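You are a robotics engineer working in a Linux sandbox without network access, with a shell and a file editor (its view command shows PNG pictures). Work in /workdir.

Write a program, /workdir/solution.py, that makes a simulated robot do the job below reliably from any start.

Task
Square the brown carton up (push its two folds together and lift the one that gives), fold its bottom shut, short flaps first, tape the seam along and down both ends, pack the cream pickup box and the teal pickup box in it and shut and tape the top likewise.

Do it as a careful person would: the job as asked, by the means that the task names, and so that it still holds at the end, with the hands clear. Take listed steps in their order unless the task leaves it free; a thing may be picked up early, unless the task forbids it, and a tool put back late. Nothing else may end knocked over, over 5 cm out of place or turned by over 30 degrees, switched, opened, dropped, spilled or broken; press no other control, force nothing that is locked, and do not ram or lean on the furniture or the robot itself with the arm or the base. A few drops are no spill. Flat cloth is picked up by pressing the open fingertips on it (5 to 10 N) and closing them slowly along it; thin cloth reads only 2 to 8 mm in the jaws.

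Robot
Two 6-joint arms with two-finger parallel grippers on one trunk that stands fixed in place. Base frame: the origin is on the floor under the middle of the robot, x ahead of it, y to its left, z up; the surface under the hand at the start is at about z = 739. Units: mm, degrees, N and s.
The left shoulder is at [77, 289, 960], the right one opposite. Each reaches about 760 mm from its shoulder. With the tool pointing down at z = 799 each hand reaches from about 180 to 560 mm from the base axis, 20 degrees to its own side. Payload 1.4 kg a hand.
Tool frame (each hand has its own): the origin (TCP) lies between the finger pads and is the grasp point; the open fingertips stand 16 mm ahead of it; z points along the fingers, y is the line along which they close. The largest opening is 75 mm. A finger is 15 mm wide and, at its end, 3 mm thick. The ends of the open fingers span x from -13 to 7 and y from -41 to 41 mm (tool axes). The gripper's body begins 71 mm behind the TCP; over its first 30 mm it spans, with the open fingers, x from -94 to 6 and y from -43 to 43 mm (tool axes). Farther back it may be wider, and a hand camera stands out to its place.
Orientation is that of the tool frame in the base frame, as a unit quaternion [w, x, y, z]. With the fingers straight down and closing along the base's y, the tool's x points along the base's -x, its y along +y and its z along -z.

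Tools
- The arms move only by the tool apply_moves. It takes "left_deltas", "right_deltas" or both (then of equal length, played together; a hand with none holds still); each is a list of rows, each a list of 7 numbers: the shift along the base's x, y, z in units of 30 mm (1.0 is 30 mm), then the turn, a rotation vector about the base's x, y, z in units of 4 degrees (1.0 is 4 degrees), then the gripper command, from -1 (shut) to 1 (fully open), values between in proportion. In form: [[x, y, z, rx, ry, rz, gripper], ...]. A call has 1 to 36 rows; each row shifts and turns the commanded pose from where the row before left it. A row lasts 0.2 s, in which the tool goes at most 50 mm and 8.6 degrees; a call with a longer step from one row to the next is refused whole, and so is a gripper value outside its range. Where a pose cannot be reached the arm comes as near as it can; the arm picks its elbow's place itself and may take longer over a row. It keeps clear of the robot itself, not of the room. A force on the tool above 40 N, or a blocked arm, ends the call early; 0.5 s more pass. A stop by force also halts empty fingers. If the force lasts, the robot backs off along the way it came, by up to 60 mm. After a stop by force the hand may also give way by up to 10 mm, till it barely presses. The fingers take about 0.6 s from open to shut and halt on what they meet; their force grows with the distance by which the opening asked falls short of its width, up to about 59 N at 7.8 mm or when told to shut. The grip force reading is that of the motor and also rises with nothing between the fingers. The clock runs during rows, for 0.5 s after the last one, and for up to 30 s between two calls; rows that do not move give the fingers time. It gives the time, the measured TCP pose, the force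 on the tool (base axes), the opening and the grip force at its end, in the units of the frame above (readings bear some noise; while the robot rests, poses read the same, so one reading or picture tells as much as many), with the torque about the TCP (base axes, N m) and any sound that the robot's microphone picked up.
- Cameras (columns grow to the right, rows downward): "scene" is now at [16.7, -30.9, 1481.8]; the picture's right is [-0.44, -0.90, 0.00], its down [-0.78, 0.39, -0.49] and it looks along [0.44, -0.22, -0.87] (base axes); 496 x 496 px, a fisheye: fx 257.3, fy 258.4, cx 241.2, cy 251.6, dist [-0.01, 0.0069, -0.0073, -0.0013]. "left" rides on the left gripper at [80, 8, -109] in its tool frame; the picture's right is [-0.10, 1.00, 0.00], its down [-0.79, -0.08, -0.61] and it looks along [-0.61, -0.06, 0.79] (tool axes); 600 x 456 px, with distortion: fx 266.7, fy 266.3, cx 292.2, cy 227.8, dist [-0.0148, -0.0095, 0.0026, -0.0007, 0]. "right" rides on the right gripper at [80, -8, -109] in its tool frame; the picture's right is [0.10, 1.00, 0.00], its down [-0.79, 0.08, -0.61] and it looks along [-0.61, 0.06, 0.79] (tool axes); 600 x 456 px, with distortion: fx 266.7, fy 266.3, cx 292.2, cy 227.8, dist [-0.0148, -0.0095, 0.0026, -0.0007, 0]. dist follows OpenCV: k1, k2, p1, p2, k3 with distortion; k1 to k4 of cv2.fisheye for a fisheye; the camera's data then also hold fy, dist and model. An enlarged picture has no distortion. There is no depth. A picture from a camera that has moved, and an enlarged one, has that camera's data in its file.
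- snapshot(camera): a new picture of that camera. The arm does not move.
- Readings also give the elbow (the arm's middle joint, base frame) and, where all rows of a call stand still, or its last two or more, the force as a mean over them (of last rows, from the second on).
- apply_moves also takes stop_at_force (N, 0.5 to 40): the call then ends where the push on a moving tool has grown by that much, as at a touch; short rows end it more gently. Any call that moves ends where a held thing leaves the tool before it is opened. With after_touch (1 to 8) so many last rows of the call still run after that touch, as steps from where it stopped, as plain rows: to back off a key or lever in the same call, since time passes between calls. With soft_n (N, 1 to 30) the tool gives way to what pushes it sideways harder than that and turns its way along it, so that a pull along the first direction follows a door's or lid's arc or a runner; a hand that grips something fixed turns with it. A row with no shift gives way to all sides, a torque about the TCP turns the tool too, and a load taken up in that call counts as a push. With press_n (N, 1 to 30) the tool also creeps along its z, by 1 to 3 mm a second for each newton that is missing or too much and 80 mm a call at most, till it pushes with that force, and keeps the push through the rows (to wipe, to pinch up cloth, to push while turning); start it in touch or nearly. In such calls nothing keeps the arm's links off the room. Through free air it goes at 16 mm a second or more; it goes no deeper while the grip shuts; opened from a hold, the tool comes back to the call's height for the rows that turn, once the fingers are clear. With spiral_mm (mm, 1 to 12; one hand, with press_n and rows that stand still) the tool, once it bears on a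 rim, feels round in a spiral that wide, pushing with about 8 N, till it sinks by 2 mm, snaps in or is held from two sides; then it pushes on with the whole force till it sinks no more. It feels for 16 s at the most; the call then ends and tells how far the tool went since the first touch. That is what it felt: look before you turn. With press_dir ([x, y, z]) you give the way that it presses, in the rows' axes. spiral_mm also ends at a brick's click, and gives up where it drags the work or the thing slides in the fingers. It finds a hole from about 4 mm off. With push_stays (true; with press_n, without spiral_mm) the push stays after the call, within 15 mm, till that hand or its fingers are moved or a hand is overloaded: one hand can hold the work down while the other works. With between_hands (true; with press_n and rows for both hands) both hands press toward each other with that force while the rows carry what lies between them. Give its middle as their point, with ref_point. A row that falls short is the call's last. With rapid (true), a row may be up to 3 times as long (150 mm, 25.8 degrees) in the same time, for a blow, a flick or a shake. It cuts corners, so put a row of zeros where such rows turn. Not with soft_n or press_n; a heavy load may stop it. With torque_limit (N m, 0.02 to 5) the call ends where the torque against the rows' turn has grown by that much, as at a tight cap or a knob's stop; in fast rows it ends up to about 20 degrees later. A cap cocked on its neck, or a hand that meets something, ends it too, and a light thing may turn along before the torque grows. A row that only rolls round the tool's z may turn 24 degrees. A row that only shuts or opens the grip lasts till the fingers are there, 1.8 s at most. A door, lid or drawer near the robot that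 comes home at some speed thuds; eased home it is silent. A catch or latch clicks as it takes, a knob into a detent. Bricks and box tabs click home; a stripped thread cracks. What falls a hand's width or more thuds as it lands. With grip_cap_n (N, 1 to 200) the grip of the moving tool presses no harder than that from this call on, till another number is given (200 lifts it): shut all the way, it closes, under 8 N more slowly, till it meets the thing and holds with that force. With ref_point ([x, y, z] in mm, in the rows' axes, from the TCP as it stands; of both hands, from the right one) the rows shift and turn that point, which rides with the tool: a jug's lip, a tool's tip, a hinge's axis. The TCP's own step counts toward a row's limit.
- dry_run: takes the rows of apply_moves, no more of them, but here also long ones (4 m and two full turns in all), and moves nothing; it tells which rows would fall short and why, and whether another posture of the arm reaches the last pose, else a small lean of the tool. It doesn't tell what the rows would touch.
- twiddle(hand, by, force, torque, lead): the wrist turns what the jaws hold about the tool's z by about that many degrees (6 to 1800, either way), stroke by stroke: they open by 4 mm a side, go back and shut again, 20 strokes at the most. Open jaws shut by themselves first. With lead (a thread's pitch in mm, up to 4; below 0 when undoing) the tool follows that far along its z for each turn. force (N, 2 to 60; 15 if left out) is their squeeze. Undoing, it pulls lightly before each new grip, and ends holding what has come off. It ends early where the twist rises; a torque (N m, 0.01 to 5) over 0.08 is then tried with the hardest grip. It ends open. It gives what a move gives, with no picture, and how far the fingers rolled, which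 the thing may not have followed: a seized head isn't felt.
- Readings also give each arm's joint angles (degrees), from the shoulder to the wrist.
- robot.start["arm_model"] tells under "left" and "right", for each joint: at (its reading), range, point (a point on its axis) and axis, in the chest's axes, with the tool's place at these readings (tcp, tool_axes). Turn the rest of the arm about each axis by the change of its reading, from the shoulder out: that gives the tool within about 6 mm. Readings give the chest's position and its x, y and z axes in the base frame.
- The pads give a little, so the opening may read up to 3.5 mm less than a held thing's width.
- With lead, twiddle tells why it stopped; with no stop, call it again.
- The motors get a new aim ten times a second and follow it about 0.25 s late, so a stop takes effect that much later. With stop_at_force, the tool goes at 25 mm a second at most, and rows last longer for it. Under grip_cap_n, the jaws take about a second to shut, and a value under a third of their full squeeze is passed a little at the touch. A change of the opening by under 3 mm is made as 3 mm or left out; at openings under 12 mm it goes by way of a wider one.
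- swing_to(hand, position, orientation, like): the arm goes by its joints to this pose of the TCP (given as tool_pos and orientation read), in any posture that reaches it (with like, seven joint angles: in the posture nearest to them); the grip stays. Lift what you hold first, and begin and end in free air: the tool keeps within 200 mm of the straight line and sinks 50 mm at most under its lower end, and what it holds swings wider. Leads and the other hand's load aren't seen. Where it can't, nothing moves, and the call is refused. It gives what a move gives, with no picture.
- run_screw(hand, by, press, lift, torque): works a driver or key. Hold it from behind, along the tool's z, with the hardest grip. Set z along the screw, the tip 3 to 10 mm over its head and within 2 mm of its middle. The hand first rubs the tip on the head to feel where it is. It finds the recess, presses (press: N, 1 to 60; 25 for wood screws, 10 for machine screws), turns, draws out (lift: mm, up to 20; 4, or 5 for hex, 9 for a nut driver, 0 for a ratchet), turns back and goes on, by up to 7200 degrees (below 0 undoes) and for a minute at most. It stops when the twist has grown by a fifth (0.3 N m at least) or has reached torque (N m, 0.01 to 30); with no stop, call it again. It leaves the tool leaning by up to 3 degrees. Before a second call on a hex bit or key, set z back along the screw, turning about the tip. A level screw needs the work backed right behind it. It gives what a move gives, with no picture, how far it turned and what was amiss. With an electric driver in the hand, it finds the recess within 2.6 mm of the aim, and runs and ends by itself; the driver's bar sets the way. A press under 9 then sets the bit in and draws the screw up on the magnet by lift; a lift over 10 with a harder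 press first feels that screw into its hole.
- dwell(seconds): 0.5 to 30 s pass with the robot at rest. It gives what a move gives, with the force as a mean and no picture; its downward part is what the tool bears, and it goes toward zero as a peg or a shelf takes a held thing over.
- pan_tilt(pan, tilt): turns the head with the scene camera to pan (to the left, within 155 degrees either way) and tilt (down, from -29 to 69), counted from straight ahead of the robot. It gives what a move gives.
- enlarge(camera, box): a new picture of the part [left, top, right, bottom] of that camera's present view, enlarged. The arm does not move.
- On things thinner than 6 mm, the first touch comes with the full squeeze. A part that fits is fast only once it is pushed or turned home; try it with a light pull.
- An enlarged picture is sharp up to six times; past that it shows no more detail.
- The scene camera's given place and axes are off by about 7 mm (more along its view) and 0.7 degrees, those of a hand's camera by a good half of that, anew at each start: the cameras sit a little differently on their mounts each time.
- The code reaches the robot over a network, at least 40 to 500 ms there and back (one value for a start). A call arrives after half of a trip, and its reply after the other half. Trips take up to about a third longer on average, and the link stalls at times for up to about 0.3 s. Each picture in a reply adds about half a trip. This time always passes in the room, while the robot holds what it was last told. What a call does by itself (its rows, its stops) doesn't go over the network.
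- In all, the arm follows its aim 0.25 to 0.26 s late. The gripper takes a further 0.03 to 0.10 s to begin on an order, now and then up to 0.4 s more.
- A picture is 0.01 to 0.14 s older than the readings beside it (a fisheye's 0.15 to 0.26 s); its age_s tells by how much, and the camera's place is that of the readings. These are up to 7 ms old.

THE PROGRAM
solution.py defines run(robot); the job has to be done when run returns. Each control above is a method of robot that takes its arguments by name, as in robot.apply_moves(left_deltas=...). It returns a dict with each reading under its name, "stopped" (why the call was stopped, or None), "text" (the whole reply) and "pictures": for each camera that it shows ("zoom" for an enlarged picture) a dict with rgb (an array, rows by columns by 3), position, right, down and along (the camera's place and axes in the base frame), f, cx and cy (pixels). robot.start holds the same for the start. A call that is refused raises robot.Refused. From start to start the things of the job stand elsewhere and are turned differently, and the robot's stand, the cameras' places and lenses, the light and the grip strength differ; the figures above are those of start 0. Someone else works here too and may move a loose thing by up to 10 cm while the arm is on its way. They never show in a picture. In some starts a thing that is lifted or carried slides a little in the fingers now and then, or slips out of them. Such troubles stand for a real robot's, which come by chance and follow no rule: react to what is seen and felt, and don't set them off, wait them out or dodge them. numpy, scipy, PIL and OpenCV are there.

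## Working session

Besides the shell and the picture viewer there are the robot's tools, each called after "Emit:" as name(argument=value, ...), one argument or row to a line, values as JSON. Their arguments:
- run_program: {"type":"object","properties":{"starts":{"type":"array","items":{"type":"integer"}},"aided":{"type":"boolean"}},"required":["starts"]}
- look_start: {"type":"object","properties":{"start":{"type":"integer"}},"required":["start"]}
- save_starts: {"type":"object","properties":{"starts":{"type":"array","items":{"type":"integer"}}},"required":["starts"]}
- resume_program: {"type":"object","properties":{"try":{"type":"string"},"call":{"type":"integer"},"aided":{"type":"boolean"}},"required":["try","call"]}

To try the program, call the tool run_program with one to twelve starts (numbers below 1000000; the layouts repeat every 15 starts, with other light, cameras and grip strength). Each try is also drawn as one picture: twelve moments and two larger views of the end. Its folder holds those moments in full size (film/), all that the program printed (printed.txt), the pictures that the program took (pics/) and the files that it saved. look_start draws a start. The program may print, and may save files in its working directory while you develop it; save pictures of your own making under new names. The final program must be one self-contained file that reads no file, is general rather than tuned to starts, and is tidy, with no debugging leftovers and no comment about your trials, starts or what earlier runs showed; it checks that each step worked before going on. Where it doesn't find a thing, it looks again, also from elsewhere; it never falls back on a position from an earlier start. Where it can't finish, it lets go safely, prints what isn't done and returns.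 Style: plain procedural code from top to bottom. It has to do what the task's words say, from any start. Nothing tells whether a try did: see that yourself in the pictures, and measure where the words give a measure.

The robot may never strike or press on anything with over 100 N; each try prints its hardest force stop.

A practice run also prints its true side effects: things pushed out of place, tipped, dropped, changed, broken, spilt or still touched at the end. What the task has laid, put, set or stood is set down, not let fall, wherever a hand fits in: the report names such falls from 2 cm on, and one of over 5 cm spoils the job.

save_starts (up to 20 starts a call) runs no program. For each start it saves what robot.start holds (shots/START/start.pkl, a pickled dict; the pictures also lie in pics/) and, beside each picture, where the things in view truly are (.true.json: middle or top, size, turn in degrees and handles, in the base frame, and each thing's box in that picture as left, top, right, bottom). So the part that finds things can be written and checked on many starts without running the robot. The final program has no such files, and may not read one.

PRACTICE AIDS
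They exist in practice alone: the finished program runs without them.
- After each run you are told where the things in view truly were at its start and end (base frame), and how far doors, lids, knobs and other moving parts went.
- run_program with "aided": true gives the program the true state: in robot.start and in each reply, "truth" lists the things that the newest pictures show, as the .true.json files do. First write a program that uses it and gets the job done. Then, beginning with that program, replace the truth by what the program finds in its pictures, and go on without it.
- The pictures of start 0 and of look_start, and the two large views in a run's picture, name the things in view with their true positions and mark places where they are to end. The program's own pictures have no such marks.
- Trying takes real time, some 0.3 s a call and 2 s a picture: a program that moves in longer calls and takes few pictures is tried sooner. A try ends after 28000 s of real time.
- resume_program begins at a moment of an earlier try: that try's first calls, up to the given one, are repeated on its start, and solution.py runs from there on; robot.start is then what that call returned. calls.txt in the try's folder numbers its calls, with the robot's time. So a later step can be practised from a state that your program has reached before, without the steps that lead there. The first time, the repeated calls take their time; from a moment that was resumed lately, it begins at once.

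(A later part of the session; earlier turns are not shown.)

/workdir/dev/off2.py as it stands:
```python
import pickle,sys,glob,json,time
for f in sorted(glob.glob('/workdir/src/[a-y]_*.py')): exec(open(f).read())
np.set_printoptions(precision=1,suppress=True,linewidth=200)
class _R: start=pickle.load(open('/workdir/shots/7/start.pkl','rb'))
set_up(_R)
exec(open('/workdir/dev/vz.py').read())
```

View /workdir/runs/108_start110/film.png

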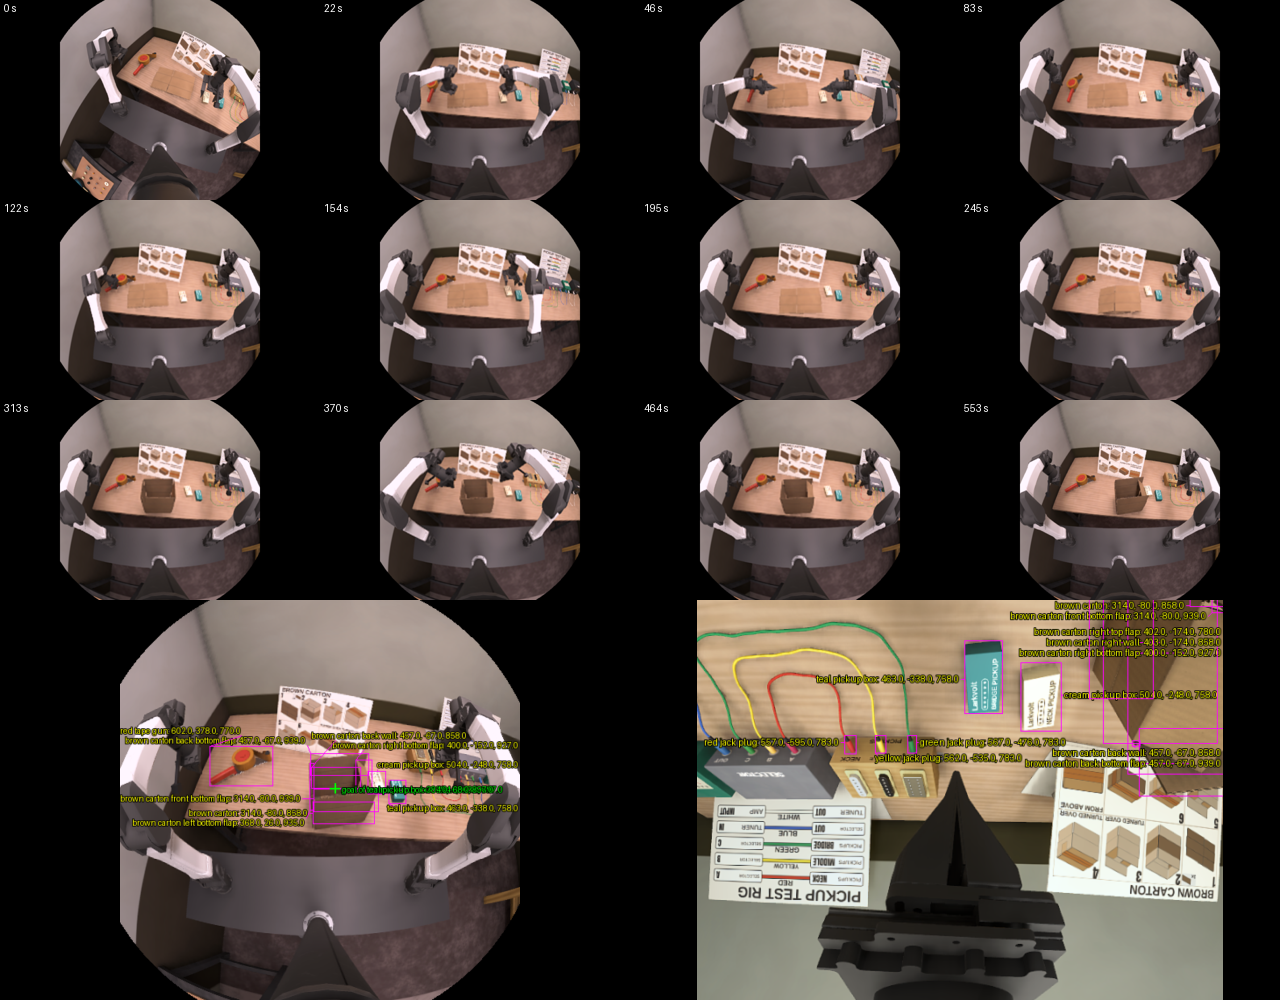

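```bash
cd /workdir; cat src/g_fold.py
```

```text
# ---------------------------------------------------------------- turning the standing carton and folding its flaps
# The left hand works on the flaps at the positive end and side of the carton's axes, the right hand on the others.

FOR_TAPING = 62, 31    # the y and the yaw at which both arms reach all along the seam


def carton_axes(values):
    return heading(values[3]), heading(values[3] + 90)


def see_flaps(expected, doubtful):
    """Measures the standing carton and the angles of its upper flaps, trying every angle for the doubtful ones."""
    before, fits = things["carton"], []
    for flaps in (expected, before[5:9]):
        fits.append(seek("carton", standing_carton, np.r_[before[:5], flaps, before[9:]], [5, 5, 0, 3, 2] + [5] * 4 + [1] * 4))
        if fits[0][1] > PLAIN["carton"]:
            break
    values, _, pic = max(fits, key=lambda fit: fit[1])

    def support(option):
        evidence, count = ratings(standing_carton, option, np.zeros((1, len(option))), [pic], 3)
        return evidence[0] - 0.25 * count

    for i in doubtful:
        values = max((np.r_[values[:i], angle, values[i + 1:]] for angle in range(-30, 112, 2)), key=support)
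    things["carton"] = values
    return measure("carton", standing_carton, [2, 2, 0, 1, 1] + [2] * 8)[5:9]


def on_end_walls(line, out=0, squeeze=0, back=0):
    """The outsides of both hands' fingertips where a line meets the end walls, or drawn back and up.

    A line is x, y, z, yaw and how far the hands are turned about it.
    """
    along, across = carton_axes(line)
    grip = []
    for inward, toward in ((-along, -Y), (along, heading(75 + line[3] / 6))):
        axes = turn(line[4] * along) @ frame(leaning(toward, 52)[:, 2], across)
        grip.append(aim(line[:3] - inward * (LENGTH / 2 + BOARD + 2 + out) + (Z * (line[2] < on_table(line)[2] + 90) - axes[:, 2]) * back, axes, 0, inward * squeeze))
    return grip


def carry_by_end_walls(model, lines, squeeze):
    """Takes the carton between the fingertips on the first line and leaves it on the last."""
    fly(**dict(zip(HANDS, on_end_walls(lines[0] * [1, 1, 1, 1, 0], 25, back=70))))
    check_carton(model)
    move_both([on_end_walls(lines[0], 15)])
    move_both([on_end_walls(lines[0], 0, force) for force in (2, 5, squeeze)], speed=40)
    move_both([on_end_walls(line, 0, squeeze) for line in lines], speed=50)
    move_both([on_end_walls(lines[-1]), on_end_walls(lines[-1], 20), on_end_walls(lines[-1] * [1, 1, 1, 1, 0], 30, back=70)], speed=100)
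    park(*HANDS)


def astride_short_flap(hand, line, opening, up=0):
    along, across = carton_axes(line)
    return aim(line[:3] + along * SIDE[hand] * (LENGTH + BOARD) / 2 + Z * (85 + up), leaning(-across, 48), opening, at=TCP)


def carry_by_flaps(lines):
    """Takes the carton by its upright short flaps; while it is open at both ends, a squeeze would fold it flat again."""
    fly(**{hand: astride_short_flap(hand, lines[0], 40, 65) for hand in HANDS})
    check_carton(standing_carton)
    steps = [(lines[0], 40)] + [(line, 0) for line in lines[:1] * 4 + lines] + [(lines[-1], 40)] * 4 + [(lines[-1], 40, 65)]
    move(**{hand: [astride_short_flap(hand, *step) for step in steps] for hand in HANDS}, speed=60)
    park(*HANDS)


def turn_carton(y, yaw, slack=18):
    """Carries the standing carton to y in the middle of the table, and turns it."""
    carried = 0
    for _ in range(8):
        start, limp = things["carton"][:4], things["carton"][5:].max() < 60
        goal = np.r_[work_place(y)[:2], start[2], yaw + (yaw - start[3]) / 20]
        if norm(goal[:2] - start[:2]) < slack + 2 * carried and abs(yaw - start[3]) < 2 + slack / 8 + carried:
            return
        lines = [np.r_[start + s * (goal - start), 0] + [0, 0, 15 if 0 < s < 1 else 10, 0, 0] for s in np.linspace(0, 1, 7)]
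        if attempt(carry_by_flaps, lines) if limp else attempt(carry_by_end_walls, standing_carton, lines, 9):
            things["carton"], carried = np.r_[goal, things["carton"][4:]], carried + 1
        measure("carton", standing_carton, [6, 6, 0, 4, 2] + [2] * 8)
    raise Failed("the carton could not be turned")


def on_short_flap(hand, values, inward_by, up, push=0, tilt=35, aside_by=12):
    """The fingertips at a place counted from a short flap's hinge."""
    out, aside = SIDE[hand] * np.array(carton_axes(values))
    spot = values[:3] + out * (LENGTH / 2 - inward_by) + aside * aside_by + Z * (SHORT_HINGE + up)
    return aim(spot, leaning(-out, tilt), 0, -unit(out * up + Z * inward_by) * push)


def spread_long_flaps(values):
    """Bends both long flaps a little outward, since one that leans in blocks the short ones."""
    steps = [(50, 130, 40), (95, 130, 45), (95, 62, 45), (95, 58, 90), (95, 58, 90), (95, 62, 45), (95, 130, 45), (50, 130, 40)]
    paths = {hand: [on_short_flap(hand, values, inward_by, up, aside_by=aside) for inward_by, up, aside in steps] for hand in HANDS}
    fly(**{hand: path[0] for hand, path in paths.items()})
    check_carton(standing_carton)
    move(**paths, speed=60)
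    park(*HANDS)


def bend_short_flaps(values, seconds):
    """Bends both short flaps far down, so that they spring back to about level. Packed boxes stop the left one early."""
    arc = [(22, 53, 4), (38, 50, 4), (55, 30, 4), (61, 0, 4), (53, -28, 4, 37), (41, -45, 4, 29), (25, -52, 4, 18), (9, -55, 4, 9)]
    arcs = {"left": arc[:5] + arc[4:5] * 3 if world["taped ends"] else arc, "right": arc}
    fly(**{hand: on_short_flap(hand, values, -30, 110) for hand in HANDS})
    check_carton(standing_carton)
    move(**{hand: on_short_flap(hand, values, -30, 55) for hand in HANDS})
    move(**{hand: on_short_flap(hand, values, 22, 53, 2) for hand in HANDS}, speed=50)
    if norm((where("left", TIP) - where("right", TIP))[:2]) > LENGTH + 1:
        raise Disturbed("the short flaps are blocked")
    move(**{hand: [on_short_flap(hand, values, *step) for step in arcs[hand]] for hand in HANDS}, speed=60)
    wait(seconds)
    move(**{hand: [on_short_flap(hand, values, *step[:2], 0, *step[3:]) for step in arcs[hand][:1:-1] + [(30, 70), (-30, 120)]]
            for hand in HANDS}, speed=60)
    park(*HANDS)


def fold_short_flaps():
    due = np.array([62 if world["taped ends"] else 100, 100])
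    for tries in range(5):
        turn_carton(0, 90, 40)
        if not attempt(bend_short_flaps, things["carton"], 0.5 + tries):
            if see_flaps(things["carton"][5:9], (5, 6))[2:].max() > 5 - 2 * tries:
                attempt(spread_long_flaps, things["carton"])
                see_flaps([*things["carton"][5:7], 0, 0], ())
        elif (see_flaps([*due, *things["carton"][7:9]], (5, 6))[:2] > 0.65 * due).all():
            things["carton"][5:7] = np.maximum(things["carton"][5:7], 2 * due - 100)
            return
    raise Failed("the short flaps would not stay folded")


def long_hinge(hand, values):
    """The point of the hinge at which a hand works on its long flap, and the way from there to the seam."""
    along, inward = heading(values[3]), -SIDE[hand] * heading(values[3] + 90)
    return values[:3] + along * 44 * world["taped ends"] - inward * (WIDTH + BOARD) / 2 + Z * LONG_HINGE, inward


def on_long_flap(hand, values, angle, push=0, radius=55):
    """The fingertips on the outside of a long flap that stands at an angle."""
    hinge, inward = long_hinge(hand, values)
    way, face = Z * cos(angle) + inward * sin(angle), inward * cos(angle) - Z * sin(angle)
    axes = leaning(turn((-10, -40)[HANDS.index(hand)] * Z) @ inward, np.interp(angle, [-30, 0, 20, 60], [55, 70, 70, 42]))
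    slope = np.interp(angle, [6, 45, 85], [0, 40, 85])
    return aim(hinge + way * radius - face * 5, axes, 0, (inward * cos(slope) - Z * sin(slope)) * push)


def bend_long_flaps(hands, values, step, slips, **goals):
    """Pushes long flaps over by one more step, and notes in `slips` how to steer the slippery fingertips back to their place."""
    if not step:
        move(**{hand: [on_long_flap(hand, values, -35, 0, 60), on_long_flap(hand, values, -15)] for hand in hands})
    radii = {}
    for hand in hands:
        rest = values[7 + HANDS.index(hand)]
        angle = max(step, rest + min(step, 22))
        radii[hand] = np.interp(angle, [20, 60], [55, 48])
        goals[hand] = on_long_flap(hand, values, angle, np.interp(angle - rest, [-2, 6, 40], [0, 3.5, 8.5]), radii[hand] - slips[hand])
    move(**goals, speed=60)
    for hand in hands:
        radius = norm(where(hand, TIP) - long_hinge(hand, values)[0])
        slips[hand] = np.clip(slips[hand] + 0.9 * (radius - radii[hand]), -20, 20)
        if not 22 < radius < 72:
            raise Disturbed("the fingertips have slid off a long flap")


def leave_long_flaps(values):
    """Eases the fingertips off the long flaps and lifts them clear."""
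    paths = {}
    for hand in HANDS:
        hinge, inward = long_hinge(hand, values)
        tip = where(hand, TIP) - hinge
        angle = np.degrees(np.arctan2(tip @ inward, tip[2]))
        paths[hand] = [on_long_flap(hand, values, angle - 15, 0, norm(tip)), on_long_flap(hand, values, 15, 0, 95),
                       on_long_flap(hand, values, -25, 0, 105)]
    move(**paths, speed=50)


def trap_short_flap(values, slips):
    """Folds the right long flap over the left short one and keeps it pressed down.

    Meanwhile one left finger holds the short flap down and the other backs the carton up.
    """
    hinge, inward = long_hinge("left", values)
    axes = leaning(heading(values[3]), 0)

    def astride(up, out, push=0):
        return aim(hinge + Z * up - inward * out, axes, 44, inward * push - Z * (up < 0), TIP - 22 * inward @ axes)

    fly(left=astride(110, 22), right=on_long_flap("right", values, -30, 0, 100))
    check_carton(standing_carton)
    move(left=[astride(-8, 22), astride(-8, 3)], speed=60)
    for step in range(0, 66, 6):
        bend_long_flaps(["right"], values, step, slips, left=astride(-8, 2, np.interp(step, [0, 12, 36, 60], [1, 5, 5, 1])))
    move(left=[astride(-8, 12), astride(110, 22)], speed=100)
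    fly(left=on_long_flap("left", values, -30, 0, 100))
    for step in range(66, 90, 6):
        bend_long_flaps(["right"], values, step, slips)
    move(right=on_long_flap("right", values, 88, 15, 48 - slips["right"]), speed=40)


def crease_long_flaps(values):
    slips, one_by_one = dict.fromkeys(HANDS, 0), world["taped ends"] and values[7] < 12
    if one_by_one:
        trap_short_flap(values, slips)
    else:
        fly(**{hand: on_long_flap(hand, values, -30, 0, 100) for hand in HANDS})
        check_carton(standing_carton)
    for step in range(0, 90, 6):
        bend_long_flaps(["left"] if one_by_one else HANDS, values, step, slips)
    wait(12)
    leave_long_flaps(values)
    park(*HANDS)


def fold_long_flaps():
    """Creases both long flaps, so that they stay about half shut."""
    for _ in range(8):
        if things["carton"][7:9].min() > 35:
            return
        turn_carton(*FOR_TAPING)
        values = things["carton"]
        see_flaps([92, 92, 46, 46] if attempt(crease_long_flaps, values) else values[5:9], (7, 8))
    raise Failed("the long flaps would not stay folded")
```

```bash
cd /workdir/dev && echo "" > _res.py && ./mk2.sh fall.py && cat mk2.sh fall.py && wc ../solution.py
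```

```text
#!/bin/bash
cd /workdir/dev; cat ../src/[a-y]_*.py z.py _res.py "$@" > ../solution.py; python3 -m py_compile ../solution.py
def main(robot): _run(robot); truth('',things['carton'][:3],150)
  2075  13365 102061 ../solution.py
```

Emit:
run_program(
  starts=[110,111],
  aided=true,
)

```text
start 110: the program ran to its end; ended at 1026 s after 490 calls; force stops 0; side effects: none; picture: runs/109_start110/film.png
truly, at the start (base frame, mm): brown carton middle [472.0, 170.0, 743.0], turned -86.0 degrees; cream pickup box middle [444.0, -193.0, 758.0], turned -173.0 degrees; brown carton inside top [432.0, 168.0, 815.0], turned -86.0 degrees; teal pickup box middle [463.0, -338.0, 758.0], turned 180.0 degrees; brown carton back bottom flap middle [400.0, 25.0, 752.0], turned to 0.0 degrees (shut 90.0, open 0.0); red tape gun middle [544.0, 435.0, 770.0], turned -6.0 degrees; brown carton back wall middle [481.0, 31.0, 752.0], turned to 178.0 degrees (shut 90.0, open 0.0); brown carton left bottom flap middle [393.0, 195.0, 749.0], turned to 0.0 degrees (shut 90.0, open 0.0); brown carton back top flap middle [562.0, 36.0, 752.0], turned to 0.0 degrees (shut 90.0, open 0.0); brown carton left wall middle [470.0, 200.0, 749.0], turned to 2.0 degrees (shut 90.0, open 0.0); brown carton front bottom flap middle [391.0, 165.0, 743.0], turned to 0.0 degrees (shut 90.0, open 0.0); brown carton left top flap middle [547.0, 205.0, 749.0], turned to 0.0 degrees (shut 90.0, open 0.0)
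truly, at the end (base frame, mm): brown carton middle [421.0, 11.0, 789.0], turned -148.0 degrees; red tape gun middle [541.0, 434.0, 770.0], turned -6.0 degrees; green jack plug middle [567.0, -476.0, 783.0], turned -95.0 degrees; brown carton back top flap middle [364.0, 103.0, 834.0], turned to 90.4 degrees (shut 90.0, open 0.0); brown carton left top flap middle [439.0, 108.0, 830.0], turned to 90.1 degrees (shut 90.0, open 0.0); brown carton back wall middle [346.0, 134.0, 789.0], turned to 89.8 degrees (shut 90.0, open 0.0); yellow jack plug middle [562.0, -535.0, 783.0], turned -95.0 degrees; brown carton left wall middle [470.0, 126.0, 789.0], turned to 90.2 degrees (shut 90.0, open 0.0); red jack plug middle [557.0, -595.0, 783.0], turned -95.0 degrees; brown carton front top flap middle [402.0, 42.0, 834.0], turned to 89.7 degrees (shut 90.0, open 0.0); brown carton right top flap middle [327.0, 37.0, 828.0], turned to 94.4 degrees (shut 90.0, open 0.0); brown carton right wall middle [297.0, 19.0, 789.0], turned to 90.2 degrees (shut 90.0, open 0.0); brown carton right bottom flap middle [327.0, 37.0, 747.0], turned to 90.6 degrees (shut 90.0, open 0.0)
truly, parts that move: brown carton back bottom flap turns from 90 (shut) to 0 (open) degrees: 0 at the start, -1.5 to 90 on the way, 90 at the end; brown carton back wall turns from 90 (shut) to 0 (open) degrees: 178 at the start, 45 to 178 on the way, 89.8 at the end; brown carton left bottom flap turns from 90 (shut) to 0 (open) degrees: 0 at the start, 0 to 167.8 on the way, 89.7 at the end; brown carton back top flap turns from 90 (shut) to 0 (open) degrees: 0 at the start, -0.9 to 90.4 on the way, 90.4 at the end; brown carton left wall turns from 90 (shut) to 0 (open) degrees: 2 at the start, 2 to 135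 on the way, 90.2 at the end; brown carton front bottom flap turns from 90 (shut) to 0 (open) degrees: 0 at the start, 0 to 90.6 on the way, 90 at the end; brown carton left top flap turns from 90 (shut) to 0 (open) degrees: 0 at the start, -2 to 129.7 on the way, 90.1 at the end; brown carton front top flap turns from 90 (shut) to 0 (open) degrees: 0 at the start, -2.3 to 90.4 on the way, 89.7 at the end
['The carton is packed, and its bottom and top are shut and taped.']

start 111: the program ran to its end; ended at 1029 s after 522 calls; force stops 0; side effects: none; picture: runs/109_start111/film.png
truly, at the start (base frame, mm): brown carton middle [410.0, 173.0, 750.0], turned -76.0 degrees; cream pickup box middle [389.0, -229.0, 766.0], turned -162.0 degrees; brown carton inside top [372.0, 163.0, 822.0], turned -76.0 degrees; teal pickup box middle [500.0, -225.0, 766.0], turned 55.0 degrees; brown carton left bottom flap middle [328.0, 184.0, 756.0], turned to 0.0 degrees (shut 90.0, open 0.0); brown carton left wall middle [403.0, 202.0, 756.0], turned to 2.0 degrees (shut 90.0, open 0.0); brown carton front bottom flap middle [331.0, 153.0, 750.0], turned to 0.0 degrees (shut 90.0, open 0.0); brown carton left top flap middle [478.0, 220.0, 756.0], turned to 0.0 degrees (shut 90.0, open 0.0); brown carton front top flap middle [489.0, 192.0, 750.0], turned to 0.0 degrees (shut 90.0, open 0.0); brown carton back bottom flap middle [364.0, 17.0, 759.0], turned to 0.0 degrees (shut 90.0, open 0.0); brown carton back wall middle [443.0, 37.0, 759.0], turned to 178.0 degrees (shut 90.0, open 0.0); brown carton right bottom flap middle [375.0, -11.0, 753.0], turned to -0.0 degrees (shut 90.0, open 0.0); brown carton right wall middle [450.0, 7.0,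 753.0], turned to 2.0 degrees (shut 90.0, open 0.0); brown carton back top flap middle [522.0, 56.0, 759.0], turned to 0.0 degrees (shut 90.0, open 0.0); brown carton right top flap middle [525.0, 26.0, 753.0], turned to -0.0 degrees (shut 90.0, open 0.0); yellow jack plug middle [558.0, -413.0, 790.0], turned -88.0 degrees
truly, at the end (base frame, mm): brown carton middle [421.0, -1.0, 796.0], turned -149.0 degrees; green jack plug middle [556.0, -353.0, 790.0], turned -88.0 degrees; red tape gun middle [404.0, 521.0, 777.0], turned -8.0 degrees; yellow jack plug middle [558.0, -413.0, 790.0], turned -88.0 degrees; red jack plug middle [561.0, -473.0, 790.0], turned -88.0 degrees; brown carton back top flap middle [367.0, 92.0, 841.0], turned to 90.4 degrees (shut 90.0, open 0.0); brown carton back wall middle [348.0, 123.0, 796.0], turned to 89.1 degrees (shut 90.0, open 0.0); brown carton left top flap middle [441.0, 96.0, 838.0], turned to 90.0 degrees (shut 90.0, open 0.0); brown carton left wall middle [471.0, 114.0, 796.0], turned to 90.9 degrees (shut 90.0, open 0.0); brown carton front top flap middle [402.0, 29.0, 842.0], turned to 89.6 degrees (shut 90.0, open 0.0); brown carton back bottom flap middle [367.0, 92.0, 750.0], turned to 90.0 degrees (shut 90.0, open 0.0); brown carton right top flap middle [328.0, 26.0, 836.0], turned to 93.2 degrees (shut 90.0, open 0.0); brown carton right wall middle [297.0, 8.0, 796.0], turned to 90.9 degrees (shut 90.0, open 0.0); brown carton right bottom flap middle [328.0, 26.0, 754.0], turned to 90.4 degrees (shut 90.0, open 0.0)
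truly, parts that move: brown carton left bottom flap turns from 90 (shut) to 0 (open) degrees: 0 at the start, 0 to 168.5 on the way, 89.7 at the end; brown carton left wall turns from 90 (shut) to 0 (open) degrees: 2 at the start, 2 to 135 on the way, 90.9 at the end; brown carton front bottom flap turns from 90 (shut) to 0 (open) degrees: 0 at the start, 0 to 90.6 on the way, 90 at the end; brown carton left top flap turns from 90 (shut) to 0 (open) degrees: 0 at the start, -1.9 to 130.1 on the way, 90 at the end; brown carton front top flap turns from 90 (shut) to 0 (open) degrees: 0 at the start, -2.7 to 90.4 on the way, 89.6 at the end; brown carton back bottom flap turns from 90 (shut) to 0 (open) degrees: 0 at the start, -1.4 to 90 on the way, 90 at the end; brown carton back wall turns from 90 (shut) to 0 (open) degrees: 178 at the start, 45 to 178 on the way, 89.1 at the end; brown carton right bottom flap turns from 90 (shut) to 0 (open) degrees: -0 at the start, -0 to 168.2 on the way, 90.4 at the end
['The carton is packed, and its bottom and top are shut and taped.']
```

View /workdir/runs/108_start111/film.png

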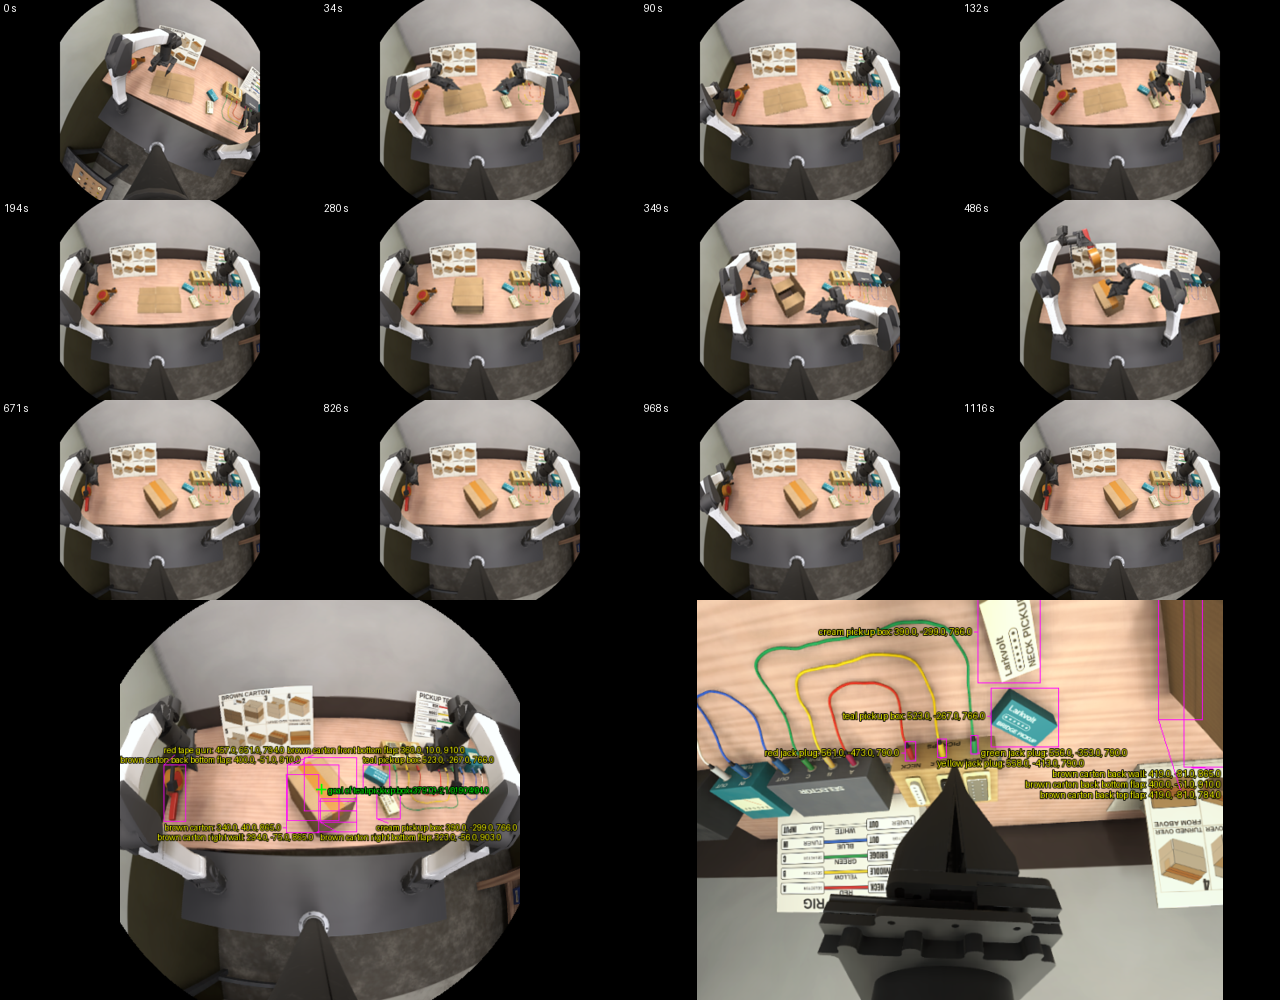

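```bash
cd /workdir && cp solution_107.py solution.py; awk '$2>270' runs/108_start110/calls.txt | awk '{printf "%s:%s:%s ",$1,$2,substr($4,1,1)}'; echo; ls runs/108_start110/pics/*.png | xargs -n1 basename | tail -50 | tr '\n' ' '; cat dev/z.py | head -130; cat dev/res2.py
```

```text
143:270.2:a 144:274.9:d 145:279.7:a 146:282.5:a 147:282.7:e 148:288.7:e 149:294.5:a 150:294.7:e 151:298.4:a 152:301.9:a 153:305.6:a 154:306.9:a 155:308.9:a 156:312.7:a 157:312.9:e 158:315.3:e 159:320.9:a 160:321.1:e 161:323.9:a 162:325.8:a 163:330.1:a 164:331.3:d 165:337.0:a 166:340.8:a 167:340.9:e 168:344.9:e 169:349.5:a 170:349.7:e 171:351.5:e 172:361.9:a 173:364.6:a 174:364.8:e 175:370.1:a 176:370.6:e 177:373.3:a 178:375.3:a 179:379.6:a 180:381.8:d 181:387.5:a 182:391.4:a 183:391.6:e 184:395.2:e 185:399.6:a 186:399.9:e 187:401.6:e 188:411.6:a 189:414.5:a 190:414.7:e 191:420.1:a 192:420.3:e 193:423.1:a 194:425.1:a 195:429.4:a 196:432.6:d 197:438.4:a 198:442.2:a 199:442.4:e 200:446.2:e 201:450.6:a 202:450.8:e 203:460.8:a 204:463.5:a 205:463.7:e 206:469.1:a 207:469.3:e 208:472.0:a 209:474.0:a 210:478.5:a 211:482.7:d 212:488.4:a 213:492.2:a 214:492.4:e 215:496.2:e 216:500.7:a 217:500.9:e 218:502.6:e 219:512.9:a 220:515.7:a 221:515.9:e 222:521.3:a 223:521.5:e 224:524.2:a 225:526.1:a 226:530.4:a 227:535.6:d 228:541.4:a 229:545.2:a 230:545.4:e 231:549.2:e 232:552.5:a 
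117_zoom.png 119_zoom.png 120_zoom.png 122_zoom.png 123_zoom.png 124_zoom.png 125_zoom.png 126_zoom.png 127_zoom.png 129_zoom.png 147_zoom.png 148_zoom.png 149_zoom.png 150_zoom.png 151_zoom.png 152_zoom.png 153_zoom.png 154_zoom.png 157_zoom.png 175_zoom.png 176_zoom.png 179_zoom.png 187_zoom.png 188_zoom.png 190_zoom.png 198_zoom.png 199_zoom.png 202_zoom.png 203_zoom.png 206_zoom.png 209_zoom.png 217_zoom.png 218_zoom.png 220_zoom.png 221_zoom.png 225_zoom.png 227_zoom.png 235_zoom.png 236_zoom.png 238_zoom.png 242_zoom.png 244_zoom.png 252_zoom.png 253_zoom.png 255_zoom.png 256_zoom.png 260_zoom.png 262_zoom.png 270_zoom.png 271_zoom.png import pickle,copy,sys,traceback
_run=run
np.set_printoptions(precision=1,suppress=True,linewidth=200)
LOG=[]; TR={}; PICS=[]
def _log():
    LOG.append((world['reply']['time'],copy.deepcopy(arms),copy.deepcopy({k:({**v,'rgb':np.zeros((496,1,1),np.uint8)} if k=='wide' else v) for k,v in world.items() if k not in('robot','reply','cloud')}),{k:v for k,v in world['reply'].items() if k not in('pictures','truth')},copy.deepcopy(things)))
_send=send
def send(rows,**k):
    ok=_send(rows,**k); _log(); return ok
class _Robot:
    def __init__(s,r): s.r=r
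    def __getattr__(s,n): return getattr(s.r,n)
    def apply_moves(s,**k):
        r=s.r.apply_moves(**k)
        for l in r['text'].split('\n'):
            if 'short' in l or 'heard' in l or 'stopped' in l: print('  !! t%.0f'%r['time'],l[:170].replace('out of reach, approached as far as the arm can',''))
        return r
_move=move
def move(left=None,right=None,**k):
    for h,p in zip(HANDS,(left,right)):
        if p:
            a=arms[h]['goal']; w=(99,)
            for i,b in enumerate(p if isinstance(p,list) else [p]):
                for s in (.5,1):
                    q,m=inverse(h,a[0]+s*(b[0]-a[0]),turn(s*turn_of(b[1]@a[1].T))@a[1])
                    if m<w[0]: w=(round(float(m)),h,i,q.round())
                a=b
            if w[0]<2: print('!!! reach',w,[(f.name,f.lineno) for f in traceback.extract_stack()[-3:-1]])
    return _move(left,right,**k)
_picture=picture
def picture(r):
    t=r.get('truth')
    if t is not None:
        world['seen']={x['name'].replace('brown carton ',''):x for x in t}; TR.update(world['seen'])
    return _picture(r)
_look=look
def look(at,radius):
    p=_look(at,radius); PICS.append({**p,'truth':world.get('seen'),'time':world['reply']['time'],'hands':{h:(*where(h),gap(h)) for h in HANDS},'by':traceback.extract_stack()[-2].name}); return p
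def truth(tag,at,radius=200):
    look(at,radius); N=world.get('seen',{})
    s=' '.join('%s=%.0f'%(''.join(w[0] for w in k.split()),v['now']) for k,v in sorted(N.items()) if 'now' in v and abs(v['now'])>2.5 and k not in('back wall','right wall'))
    c=N.get('brown carton'); print('  T',tag,s,('C %s yaw %s tilt %s'%(np.array(c['centre'],int),c.get('yaw'),c.get('tilt')) if c else ''))
def show(*hs,at=TIP): print('t%.0f'%world['reply']['time'],*[x for h in hs or HANDS for x in (h[0],where(h,at).round(),pushing(h,at).round())],end='')
_measure=measure
def measure(*a):
    v=_measure(*a); _log(); return v
def resume(robot):
    set_up(robot); arms.update({h:{'holds':None,**a} for h,a in RES[1].items()}); world.update(RES[2]); things.update(RES[4] if len(RES)>4 else {})
    if 'wide' not in world: world['wide']=head_corrected(picture(robot.snapshot(camera='scene')),world['head error'])
def run(robot):
    try: main(robot)
    finally: pickle.dump(LOG,open('log2.pkl','wb')); pickle.dump(PICS,open('pics.pkl','wb'))
_sight=sight
def sight(model,*a):
    v,s,p=_sight(model,*a); FITS.append((len(PICS)-1,model.__name__,v)); N=world.get('seen') or {}
    tr=' '.join('%s=%.0f'%(''.join(w[0] for w in k.split()),x['now']) for k,x in sorted(N.items()) if 'now' in x and abs(x['now'])>2.5 and k not in('back wall','right wall')) if 'carton' in model.__name__ else ' '.join('T %.0f %.0f z%.0f'%(x['yaw'],x['tilt'],x['centre'][2]) for k,x in N.items() if 'gun' in k and 'gun' in model.__name__ and 'tilt' in x)
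    PICS[-1]['fit']=(model.__name__,v.copy(),model(v)); LINES.append('t%.0f #%d %s %s %.2f %s'%(world['reply']['time'],len(PICS)-1,model.__name__[:9],' '.join('%.0f'%x for x in v),s,tr)); return v,s,p
FITS=[]; LINES=[]
_look_from=look_from
def look_from(hand):
    p=_look_from(hand)
    if 'table' in world: PICS.append({**hand_corrected(p,arms[hand]),'time':world['reply']['time'],'by':hand})
    return p
import builtins
def print(*a,end='\n'): LINES.append(' '.join(str(x) for x in a))
def run(robot):
    try: main(_Robot(robot)); builtins.print([l for l in LINES if l.startswith(('Stopped','The carton'))])
    except Exception as e: LINES.append(traceback.format_exc()[-700:] if not isinstance(e,Failed) else 'FAILED %s'%e); builtins.print(LINES[-1][-200:])
    finally:
        for p in PICS: p.pop('edges',0)
        pickle.dump(LOG,open('log2.pkl','wb')); pickle.dump(PICS,open('pics.pkl','wb')); open('lines.txt','w').write('\n'.join(LINES)+'\n')
_survey=survey
def survey(V):
    pickle.dump((V,arms,{k:world[k] for k in('wide','head error','chest')},TR,None),open('cal.pkl','wb')); _survey(V); look(np.array([400,100,740.]),720); print(*[v[:4].astype(int) for k,v in things.items()],world['table']*[1000,1000,1],world['middle'].round(),world['wall'])
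def _trace(n):
    f=globals()[n]
    def g(*a,**k):
        print('> t%.0f %s %s'%(world['reply']['time'],n,a[0] if a and isinstance(a[0],str) else '')); r=f(*a,**k)
        if n=='see_gun': print('gun',things['held gun'])
        _log(); return r
    globals()[n]=g
for _n in 'poke carry slide part_layers overbend raise_near_end bend_short_flaps trap_short_flap crease_long_flaps hold_shut take_gun see_gun put_gun_down seam_taped turn_over carry_by_end_walls carry_by_flaps put_in roll_gun tip_gun swing_gun settle_boxes put_gun_back'.split(): _trace(_n)
_tt=tape_tint
def tape_tint(*a):
    r=_tt(*a); print('tape',(r*100).astype(int)); return r
_bo=back_out
def back_out(*a):
    print('!!! back_out t%.0f'%world['reply']['time'],str(sys.exc_info()[1])[:60]); _bo(*a)
_si=seen_inside
def seen_inside(*a):
    r=_si(*a)
    if not r: print('!!! not seen inside')
    return r
def pushing(hand, at=TIP):
    """The force with which a point of the tool presses on something."""
    q = inverse(hand, *reading(hand))[0]
    p, axes, points, pins = forward(hand, q)
    trust = GIVE / STICTION
    levers = np.cross(pins, p + axes @ at - points) / 1000
    return np.linalg.lstsq(levers * trust[:, None], (strain(hand) - torques(hand, q, NO_PUSH)[1]) * trust, rcond=None)[0]


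_roll=run_roller
def run_roller(stretches,steer):
    n=0
    for s in stretches:
        n+=_roll([s],steer); v=things['carton']; A=turn(v[3]*Z); m=seam_middle(v)
        print('R',s[-1],((where('left',roller_in_hand())-m)@A).round(),'F',(pushing('left',roller_in_hand())@A).round(1),'steer',(steer@A).round(),'holder',((where('right',HEEL)-m)@A).round())
    return n
_refine=refine
def refine(model,values,*a):
    r=_refine(model,values,*a)
    if traceback.extract_stack()[-2].name=='check_hold': print('hold %.2f'%r[1],(r[0]-values)[:4].round())
    return r
exec(open('/workdir/dev/off2.py').read())
import os
d=glob.glob('/workdir/runs/%s*'%sys.argv[1])[0]; n=int(sys.argv[2])
t=[float(l.split()[1]) for l in open(d+'/calls.txt') if l.split() and l.split()[0]==str(n)][0]
if os.path.exists(d+'/log2.pkl'): L=[l for l in pickle.load(open(d+'/log2.pkl','rb')) if l[0]<=t+.11][-1]; L[2].pop('seen',0)
else:
    l=[l for l in pickle.load(open(d+'/log.pkl','rb')) if l[1]['time']<=t+.11][-1]; e=pickle.load(open('/workdir/dev/F.pkl','rb'))['7'][0]; world['reply']=l[1]
    for i,h in enumerate(HANDS):
        arms[h].update(offset=e[12*i:][:6],mount=e[12*i:][6:12],goal=(0,0,float((l[0][h][2]+1)*37.5))); take_stock(h); arms[h]['command']=tuple(l[0][h][:2])
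    L=(l[1]['time'],arms,{'head error':e[24:]})
print(d,t,L[0]); open('/workdir/dev/_res.py','w').write('RES=pickle.loads(%r)\n'%pickle.dumps(L))
```

```bash
cd /workdir && cat src/d_see.py
```

```text
# ---------------------------------------------------------------- the things

TABLE = 739                                        # roughly; it is measured in the survey
LENGTH, WIDTH, BOARD, FLAP = 200, 140, 3.5, 71     # the carton, measured inside
LONG_HINGE, SHORT_HINGE, LEG = 45.5, 41.5, 116.5   # from the middle of the walls to the hinges and to the long flaps' edges
BOXES, BOX_WEIGHT, PACKING_TILT = ("cream box", "teal box"), 1.2, 12
PLAIN = {"carton": 0.32, "gun": 0.42, "cream box": 0.5, "teal box": 0.5}    # the share of its edges that shows in plain view


def carton_blocks(middle, axes, corner, flaps):
    """The carton's walls and flaps. The flaps' angles run short, short, long, long, first at the upper end."""
    blocks, sides = [], (heading(corner), X)
    for i, (kind, sign) in enumerate(itertools.product((0, 1), (1, -1))):
        along, hinge, span = sides[kind], (SHORT_HINGE, LONG_HINGE)[kind], (WIDTH, LENGTH)[kind]
        out = np.cross(along, Z) * sign * (1, -1)[kind]
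        wall = sides[1 - kind] * sign * (LENGTH, WIDTH)[kind] / 2 + out * BOARD / 2
        blocks.append([wall, along * span / 2, Z * hinge, out * BOARD / 2])
        for up, angle in ((Z, flaps[i]), (-Z, flaps[4 + i])):
            way, face = up * cos(angle) - out * sin(angle), out * cos(angle) + up * sin(angle)
            blocks.append([wall + up * hinge + way * FLAP / 2, along * (span / 2 - 3), way * FLAP / 2, face * BOARD / 2])
    return placed(np.array(blocks), middle, axes)


def lying_carton(values):
    """x, y, z: the table under the middle of the lower wall; yaw; the walls' angle."""
    axes = turn(values[3] * Z) @ turn(90 * X)
    middle = values[:3] + axes @ (Y * BOARD + heading(values[4]) * WIDTH / 2)
    return carton_blocks(middle, axes, values[4], open_flaps())


def open_flaps():
    """The flaps' angles before the end that is next has been folded."""
    return np.repeat([0, 90 * world["taped ends"]], 4)


def standing_carton(values):
    """x, y, z: the middle of the walls; yaw; the walls' angle; the eight flaps' angles."""
    return carton_blocks(values[:3], turn(values[3] * Z), values[4], values[5:])


def pickup_box(values):
    """x, y, z: under its middle; yaw; length, width, height."""
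    return block(values[:3] + Z * values[6] / 2, turn(values[3] * Z), values[4:])[None]


def leaflet(values):
    """x, y, z: the middle of its front's lower edge; yaw; how far it leans back."""
    axes = turn(values[3] * Z) @ turn(values[4] * Y)
    return block(values[:3] + axes[:, 2] * 152, axes, (1, 423, 304))[None]


def ring(middle, radius, count):
    return [block(middle + radius * heading(a), turn(a * Z), (0.4, 6.3 * radius / count, 0.4)) for a in np.arange(count) * 360 / count]


def bars(points):
    return [block((a + b) / 2, turn(azimuth(b - a) * Z), (norm(b - a), 0.4, 0.4)) for a, b in zip(points, points[1:])]


# The gun's frame lies in the middle of its handle: x toward the roller, y toward the roll, z up as it lies on its side.
ROLLER, HUB, GUN_HEIGHT, GUN_WEIGHT, GUN_MASS_AT = np.array([233, -33, 0]), np.array([127, 27, 0]), 29, 5.1, np.array([100, 15, -3])
HANDLE = block([1.5, 0, 0], np.eye(3), (129, 22, 30))
PLATE = bars(np.array([[x, y, -GUN_HEIGHT] for x, y in ((53, 39), (157, 39), (239, -31), (232, -40), (183, -28), (53, -16), (53, 39))]))
RIM, LOWER_RIM = ring(HUB + 25 * Z, 53.5, 16), ring(HUB - 25 * Z, 53.5, 16)
# What shows of it in each way that it can rest, by its turn about x. At -90 it stands on its roll and handle, at 270 on its roll and roller.
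GUN = {-90: np.array([HANDLE, *PLATE[3:], *RIM[8:]]),
       0: np.array([HANDLE, *RIM, *ring(HUB + 25 * Z, 37, 12), *ring(ROLLER + 24 * Z, 11, 8)]),
       90: np.array([HANDLE, *RIM[:9], *LOWER_RIM[:9], *PLATE[:2]]),
       180: np.array([HANDLE, *PLATE, *LOWER_RIM[1:8]]),
       270: np.array([HANDLE, *PLATE[3:], *RIM[6:14], *LOWER_RIM[5:8]])}
GUN_HULL = corners(np.vstack(list(GUN.values())))


def placed(blocks, middle, axes):
    return blocks @ axes.T + np.outer([1, 0, 0, 0], middle)


def gun_frame(values):
    slope = np.interp(values[4], [-90, 0, 90, 180, 255], [21, 0, 6.5, 4, -50])
    axes = turn(values[3] * Z) @ turn(-slope * Y) @ turn(values[4] * X)
    return values[:3] - Z * (GUN_HULL @ axes[2]).min(), axes


def lying_gun(values):
    """x, y, z: the table under the middle of its handle; yaw; how far it is rolled about its handle."""
    return placed(GUN[values[4]], *gun_frame(values))


def swung(values, angle):
    """The gun's values after a turn about its roll."""
    to_hub = gun_frame(values)[1] @ HUB
    return np.r_[values[:3] + to_hub - turn(angle * Z) @ to_hub, wrap(values[3] + angle), values[4]]


def arm_blocks():
    """Rough blocks round the arms, for telling what they hide."""
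    blocks = []
    for hand in HANDS:
        p, axes = where(hand)
        parts = [block([-44, 0, -86], np.eye(3), (100, 90, 36)), block([-44, 0, -150], np.eye(3), (64, 64, 100))]
        parts += [block([x, side * (gap(hand) + y) / 2, z], np.eye(3), (length, y, 42))
                  for side in (-1, 1) for x, y, z, length in ((-14, 12, -5, 42), (-35, 26, -47, 76))]
        blocks += list(placed(np.array(parts), p, axes))
        joints = forward(hand, inverse(hand, p, axes)[0])[2]
        blocks += [block((a + b) / 2, frame(b - a, unit([1, 2, 3])), (70, 70, norm(b - a) + 50)) for a, b in zip(joints[1:3], joints[2:4])]
    return blocks


# ---------------------------------------------------------------- finding them

def on_table(place):
    """The point of the table's top under a place."""
    return np.array([place[0], place[1], world["table"] @ [place[0], place[1], 1]])


def colours(pic, points):
    return np.log(sample(pic["rgb"], project(pic, points)) + 15.0)


def slit_darkness(values, pic):
    """How dark the picture is where the slits between the flat carton's upper flaps should lie."""
    along, across = heading(values[3]), heading(values[3] + 90)
    slits = [sheet(values[:3] + along * 30 + across * side * 52 + Z * 10, along, across * side * 3, 21, 19) for side in (-1, 1)]
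    return min(0.25, *(np.median(profile) - profile.min() for profile in (colours(pic, slit).mean((0, 2)) for slit in slits)))


def redness(values, pic):
    """How red the picture is where the gun's handle and its hub should show."""
    (place, axes), across = gun_frame(values), heading(values[3] + 90)
    patches = [sheet(middle - axes[:, 0] * half - across * 8, axes[:, 0] * half / 8, across * 4, 17, 5)
               for middle, half in ((place + Z * 5, 56), (place + axes @ (HUB + 22 * Y) + Z * 25, 18))]
    return min(0.7, colours(pic, np.vstack(patches)).mean((0, 1)) @ [1, -1, 0])


def box_colour(values, pic):
    along, across = heading(values[3]), heading(values[3] + 90)
    top = np.median(colours(pic, sheet(values[:3] - along * 42 - across * 15 + Z * values[6], along * 3, across * 3, 29, 11)), (0, 1))
    round_it = np.median(colours(pic, values[:3] + np.array([[85 * heading(a) for a in range(0, 360, 5)]])), (0, 1))
    red, _, blue = top - round_it
    return "teal box" if blue - red > 0.55 and red < 0 else "cream box" if blue > 0.12 and red > -0.05 else None


def box_likeness(values, pic):
    return 1 if box_colour(values, pic) else 0.6


# Per thing, how well the colours bear out a fit to its edges.
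MERIT = {"carton": lambda values, pic: 1, "gun": redness, **dict.fromkeys(BOXES, box_likeness)}


def find_boxes(pic, level):
    for _ in range(8):
        box = search(pickup_box, np.array([440, -170, level, 0, 96, 52, 34.5]), 260, range(-90, 90, 6), [pic], 5)
        box, share = refine(pickup_box, box, [4, 4, 0, 3, 2, 1, 1], [pic], (5, 2, 0))
        if share > 0.35 and box_colour(box, pic):
            things.setdefault(box_colour(box, pic), box)
        if all(name in things for name in BOXES):
            return
        pic = without(pic, pickup_box(box))
    raise Failed("the two pickup boxes were not found")


def left_edge(pic, gun):
    """A point on the table's edge to the left of the gun, where a wall may stand, and the way out across it."""
    lines, first = [], np.array([430, max(480, corners(lying_gun(gun))[:, 1].max()), gun[2]])
    for slant in range(-14, 15):
        along, out = heading(slant), heading(slant + 90)
        shades = colours(pic, sheet(first - along * 150, out * 2, along * 5, 125, 60))
        steps = np.percentile(norm(shades[:, 4:] - shades[:, :-4]), 40, axis=0)
        lines += [(min(step, 0.4) + step / 50 - i / 1000, first + out * (2 * i + 4), out) for i, step in enumerate(steps) if step > 0.2]
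    return max(lines, key=lambda line: line[0], default=(0, Y * 730, Y))[1:]


def survey(views):
    """Finds the leaflet, the flat carton, the tape gun and the two boxes, and from them the table's top."""
    things.clear()
    stand = search(leaflet, np.array([620, 50, TABLE, 0, 30]), 220, range(-24, 25, 4), [from_above([850, 50, TABLE], 520)], 8)
    stand = things["leaflet"] = refine(leaflet, stand, [10, 10, 10, 3, 2], views[:2] + views[12:18])[0]
    pic = without(from_above([420, 60, TABLE], 400), leaflet(stand))
    flat = search(lying_carton, np.array([400, 100, TABLE, 0, 2]), 240, range(-180, 180, 4), [pic], 8, slit_darkness)
    flat = refine(lying_carton, flat, [6, 6, 6, 3, 0], [pic])[0]
    flat = things["carton"] = refine(lying_carton, flat, [6, 5, 8, 2, 0], views)[0]
    pic = without(from_above([420, 400, flat[2]], 360), leaflet(stand), lying_carton(flat))
    gun = search(lying_gun, np.array([380, 430, flat[2], 0, 0]), 240, range(-180, 180, 4), [pic], 8, redness)
    things["gun"], share = refine(lying_gun, gun, [6, 6, 0, 3, 0], [pic])
    if share < 0.35:
        raise Failed("the tape gun was not found")
    world["wall"] = left_edge(pic, things["gun"])
    find_boxes(without(from_above([440, -170, flat[2]], 340), leaflet(stand), lying_carton(flat)), flat[2])
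    for name, model, sizes in [("gun", lying_gun, [0])] + [(name, pickup_box, [1, 1, 0.5]) for name in BOXES]:
        closer, share = refine(model, things[name], [3, 3, 4, 1, *sizes], views, (5, 2, 0))
        if share > 0.3:
            things[name] = closer
    feet = np.array([values[:3] for values in things.values() if abs(values[2] - flat[2]) < 9])
    world["table"] = np.linalg.lstsq(np.r_[feet * [1, 1, 0] + Z, [120 * X, 120 * Y]], np.r_[feet[:, 2], 0, 0], rcond=None)[0]
    for values in things.values():
        values[:3] = on_table(values)
    world["gun's place"] = things["gun"]
    world["middle"] = np.clip(stand[0] + stand[1] * np.tan(np.radians(stand[3])) - 190, 350, 410)


def sight(model, values, spread, hand=None, known=()):
    """Fits a model to a new picture, both where it is expected and wherever near by it may have been moved to."""
    points = corners(model(values))
    middle = points.mean(0)
    pic = from_above(middle, norm(points - middle).max() + 90, hand)
    stayed, share = refine(model, values, spread, [pic])
    moved = search(model, stayed, 130, values[3] + np.arange(-45, 46, 5), [without(pic, *known)])
    if norm(moved[:2] - stayed[:2]) > 6 or abs(moved[3] - stayed[3]) > 4:
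        moved, better = refine(model, np.r_[moved[:4], values[4:]], spread, [pic])
        if better > 1.15 * share:
            return moved, better, pic
    return stayed, share, pic


def seek(name, model, values, spread, hand=None):
    """Sights a thing where it is expected. If it is not plainly there, searches the table for it; if it has fallen, any side up."""
    known = [pickup_box(things[box]) for box in BOXES if box != name and name in BOXES]
    if name == "gun" and len(things["carton"]) > 5:
        known = [standing_carton(things["carton"])]
    near = sight(model, values, spread, hand, known)
    if near[1] > PLAIN[name] and name not in fallen:
        return near
    middle = on_table([400, np.clip(values[1], -150, 300)])
    pic = without(from_above(middle, 440), leaflet(things["leaflet"]), *known)
    fits, shapes, merit, most_turn = [near], [values[4:]], MERIT[name], {"gun": 180, "carton": 54}.get(name, 90)
    if name in fallen:
        shapes = GUN if name == "gun" else [values[4:], values[[4, 6, 5]]]
    for shape in shapes:
        yaws = values[3] + np.arange(-most_turn, most_turn, 6)
        guess = search(model, np.r_[middle[:2], values[2:4], shape], 330, yaws, [pic], 7, merit)
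        if hand or norm((guess - near[0])[:7]) > 12:
            fits.append(sight(model, guess, spread, None, known))
    return max(fits, key=lambda fit: fit[1] * merit(fit[0], fit[2]))


def measure(name, model, spread, hand=None):
    """Brings a thing's values up to date. If it is not seen, or might be the other box, the free hands make way and the head looks again."""
    for tries in range(4):
        values, share, pic = seek(name, model, things[name], spread, hand)
        in_doubt = name in BOXES and (name in fallen or norm((values - things[name])[:2]) > 15)
        if share > (0.8 - tries / 15) * PLAIN[name] and (tries or not in_doubt):
            seen = BOXES[box_colour(values, pic) == BOXES[1]] if in_doubt else name
            things[seen] = values
            fallen.discard(seen)
            if seen == name:
                return values
        park(*[h for h in HANDS if not arms[h]["goal"][3].any() and not arms[h]["holds"]])
        hand = None
    raise Failed("the %s was lost from sight" % name)


def recognise(options):
    """Measures the carton as that one of several (model, values) which a new picture bears out best. Returns its index."""
    park(*HANDS)
    pic = from_above(on_table(things["carton"]) + Z * 70, 330)
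    fits = []
    for model, values in options:
        found = search(model, values, 160, values[3] + np.arange(-36, 37, 6), [pic])
        fits.append(refine(model, found, ([6, 6, 0, 3, 6] + [6] * 8)[:len(values)], [pic]))
    best = int(np.argmax([share for _, share in fits]))
    things["carton"] = fits[best][0]
    measure("carton", options[best][0], ([3, 3, 0, 1, 2] + [4] * 8)[:len(things["carton"])])
    return best


def check_carton(model):
    """Looks whether the hands still stand as they should to the carton that they are about to touch."""
    before, hands = things["carton"], where("right")[0]
    now = measure("carton", model, ([3, 3, 0, 1, 1] + [1] * 8)[:len(before)])
    if norm(now[:4] - before[:4]) + norm(where("right")[0] - hands) > 8:
        raise Disturbed("the carton has moved")
```

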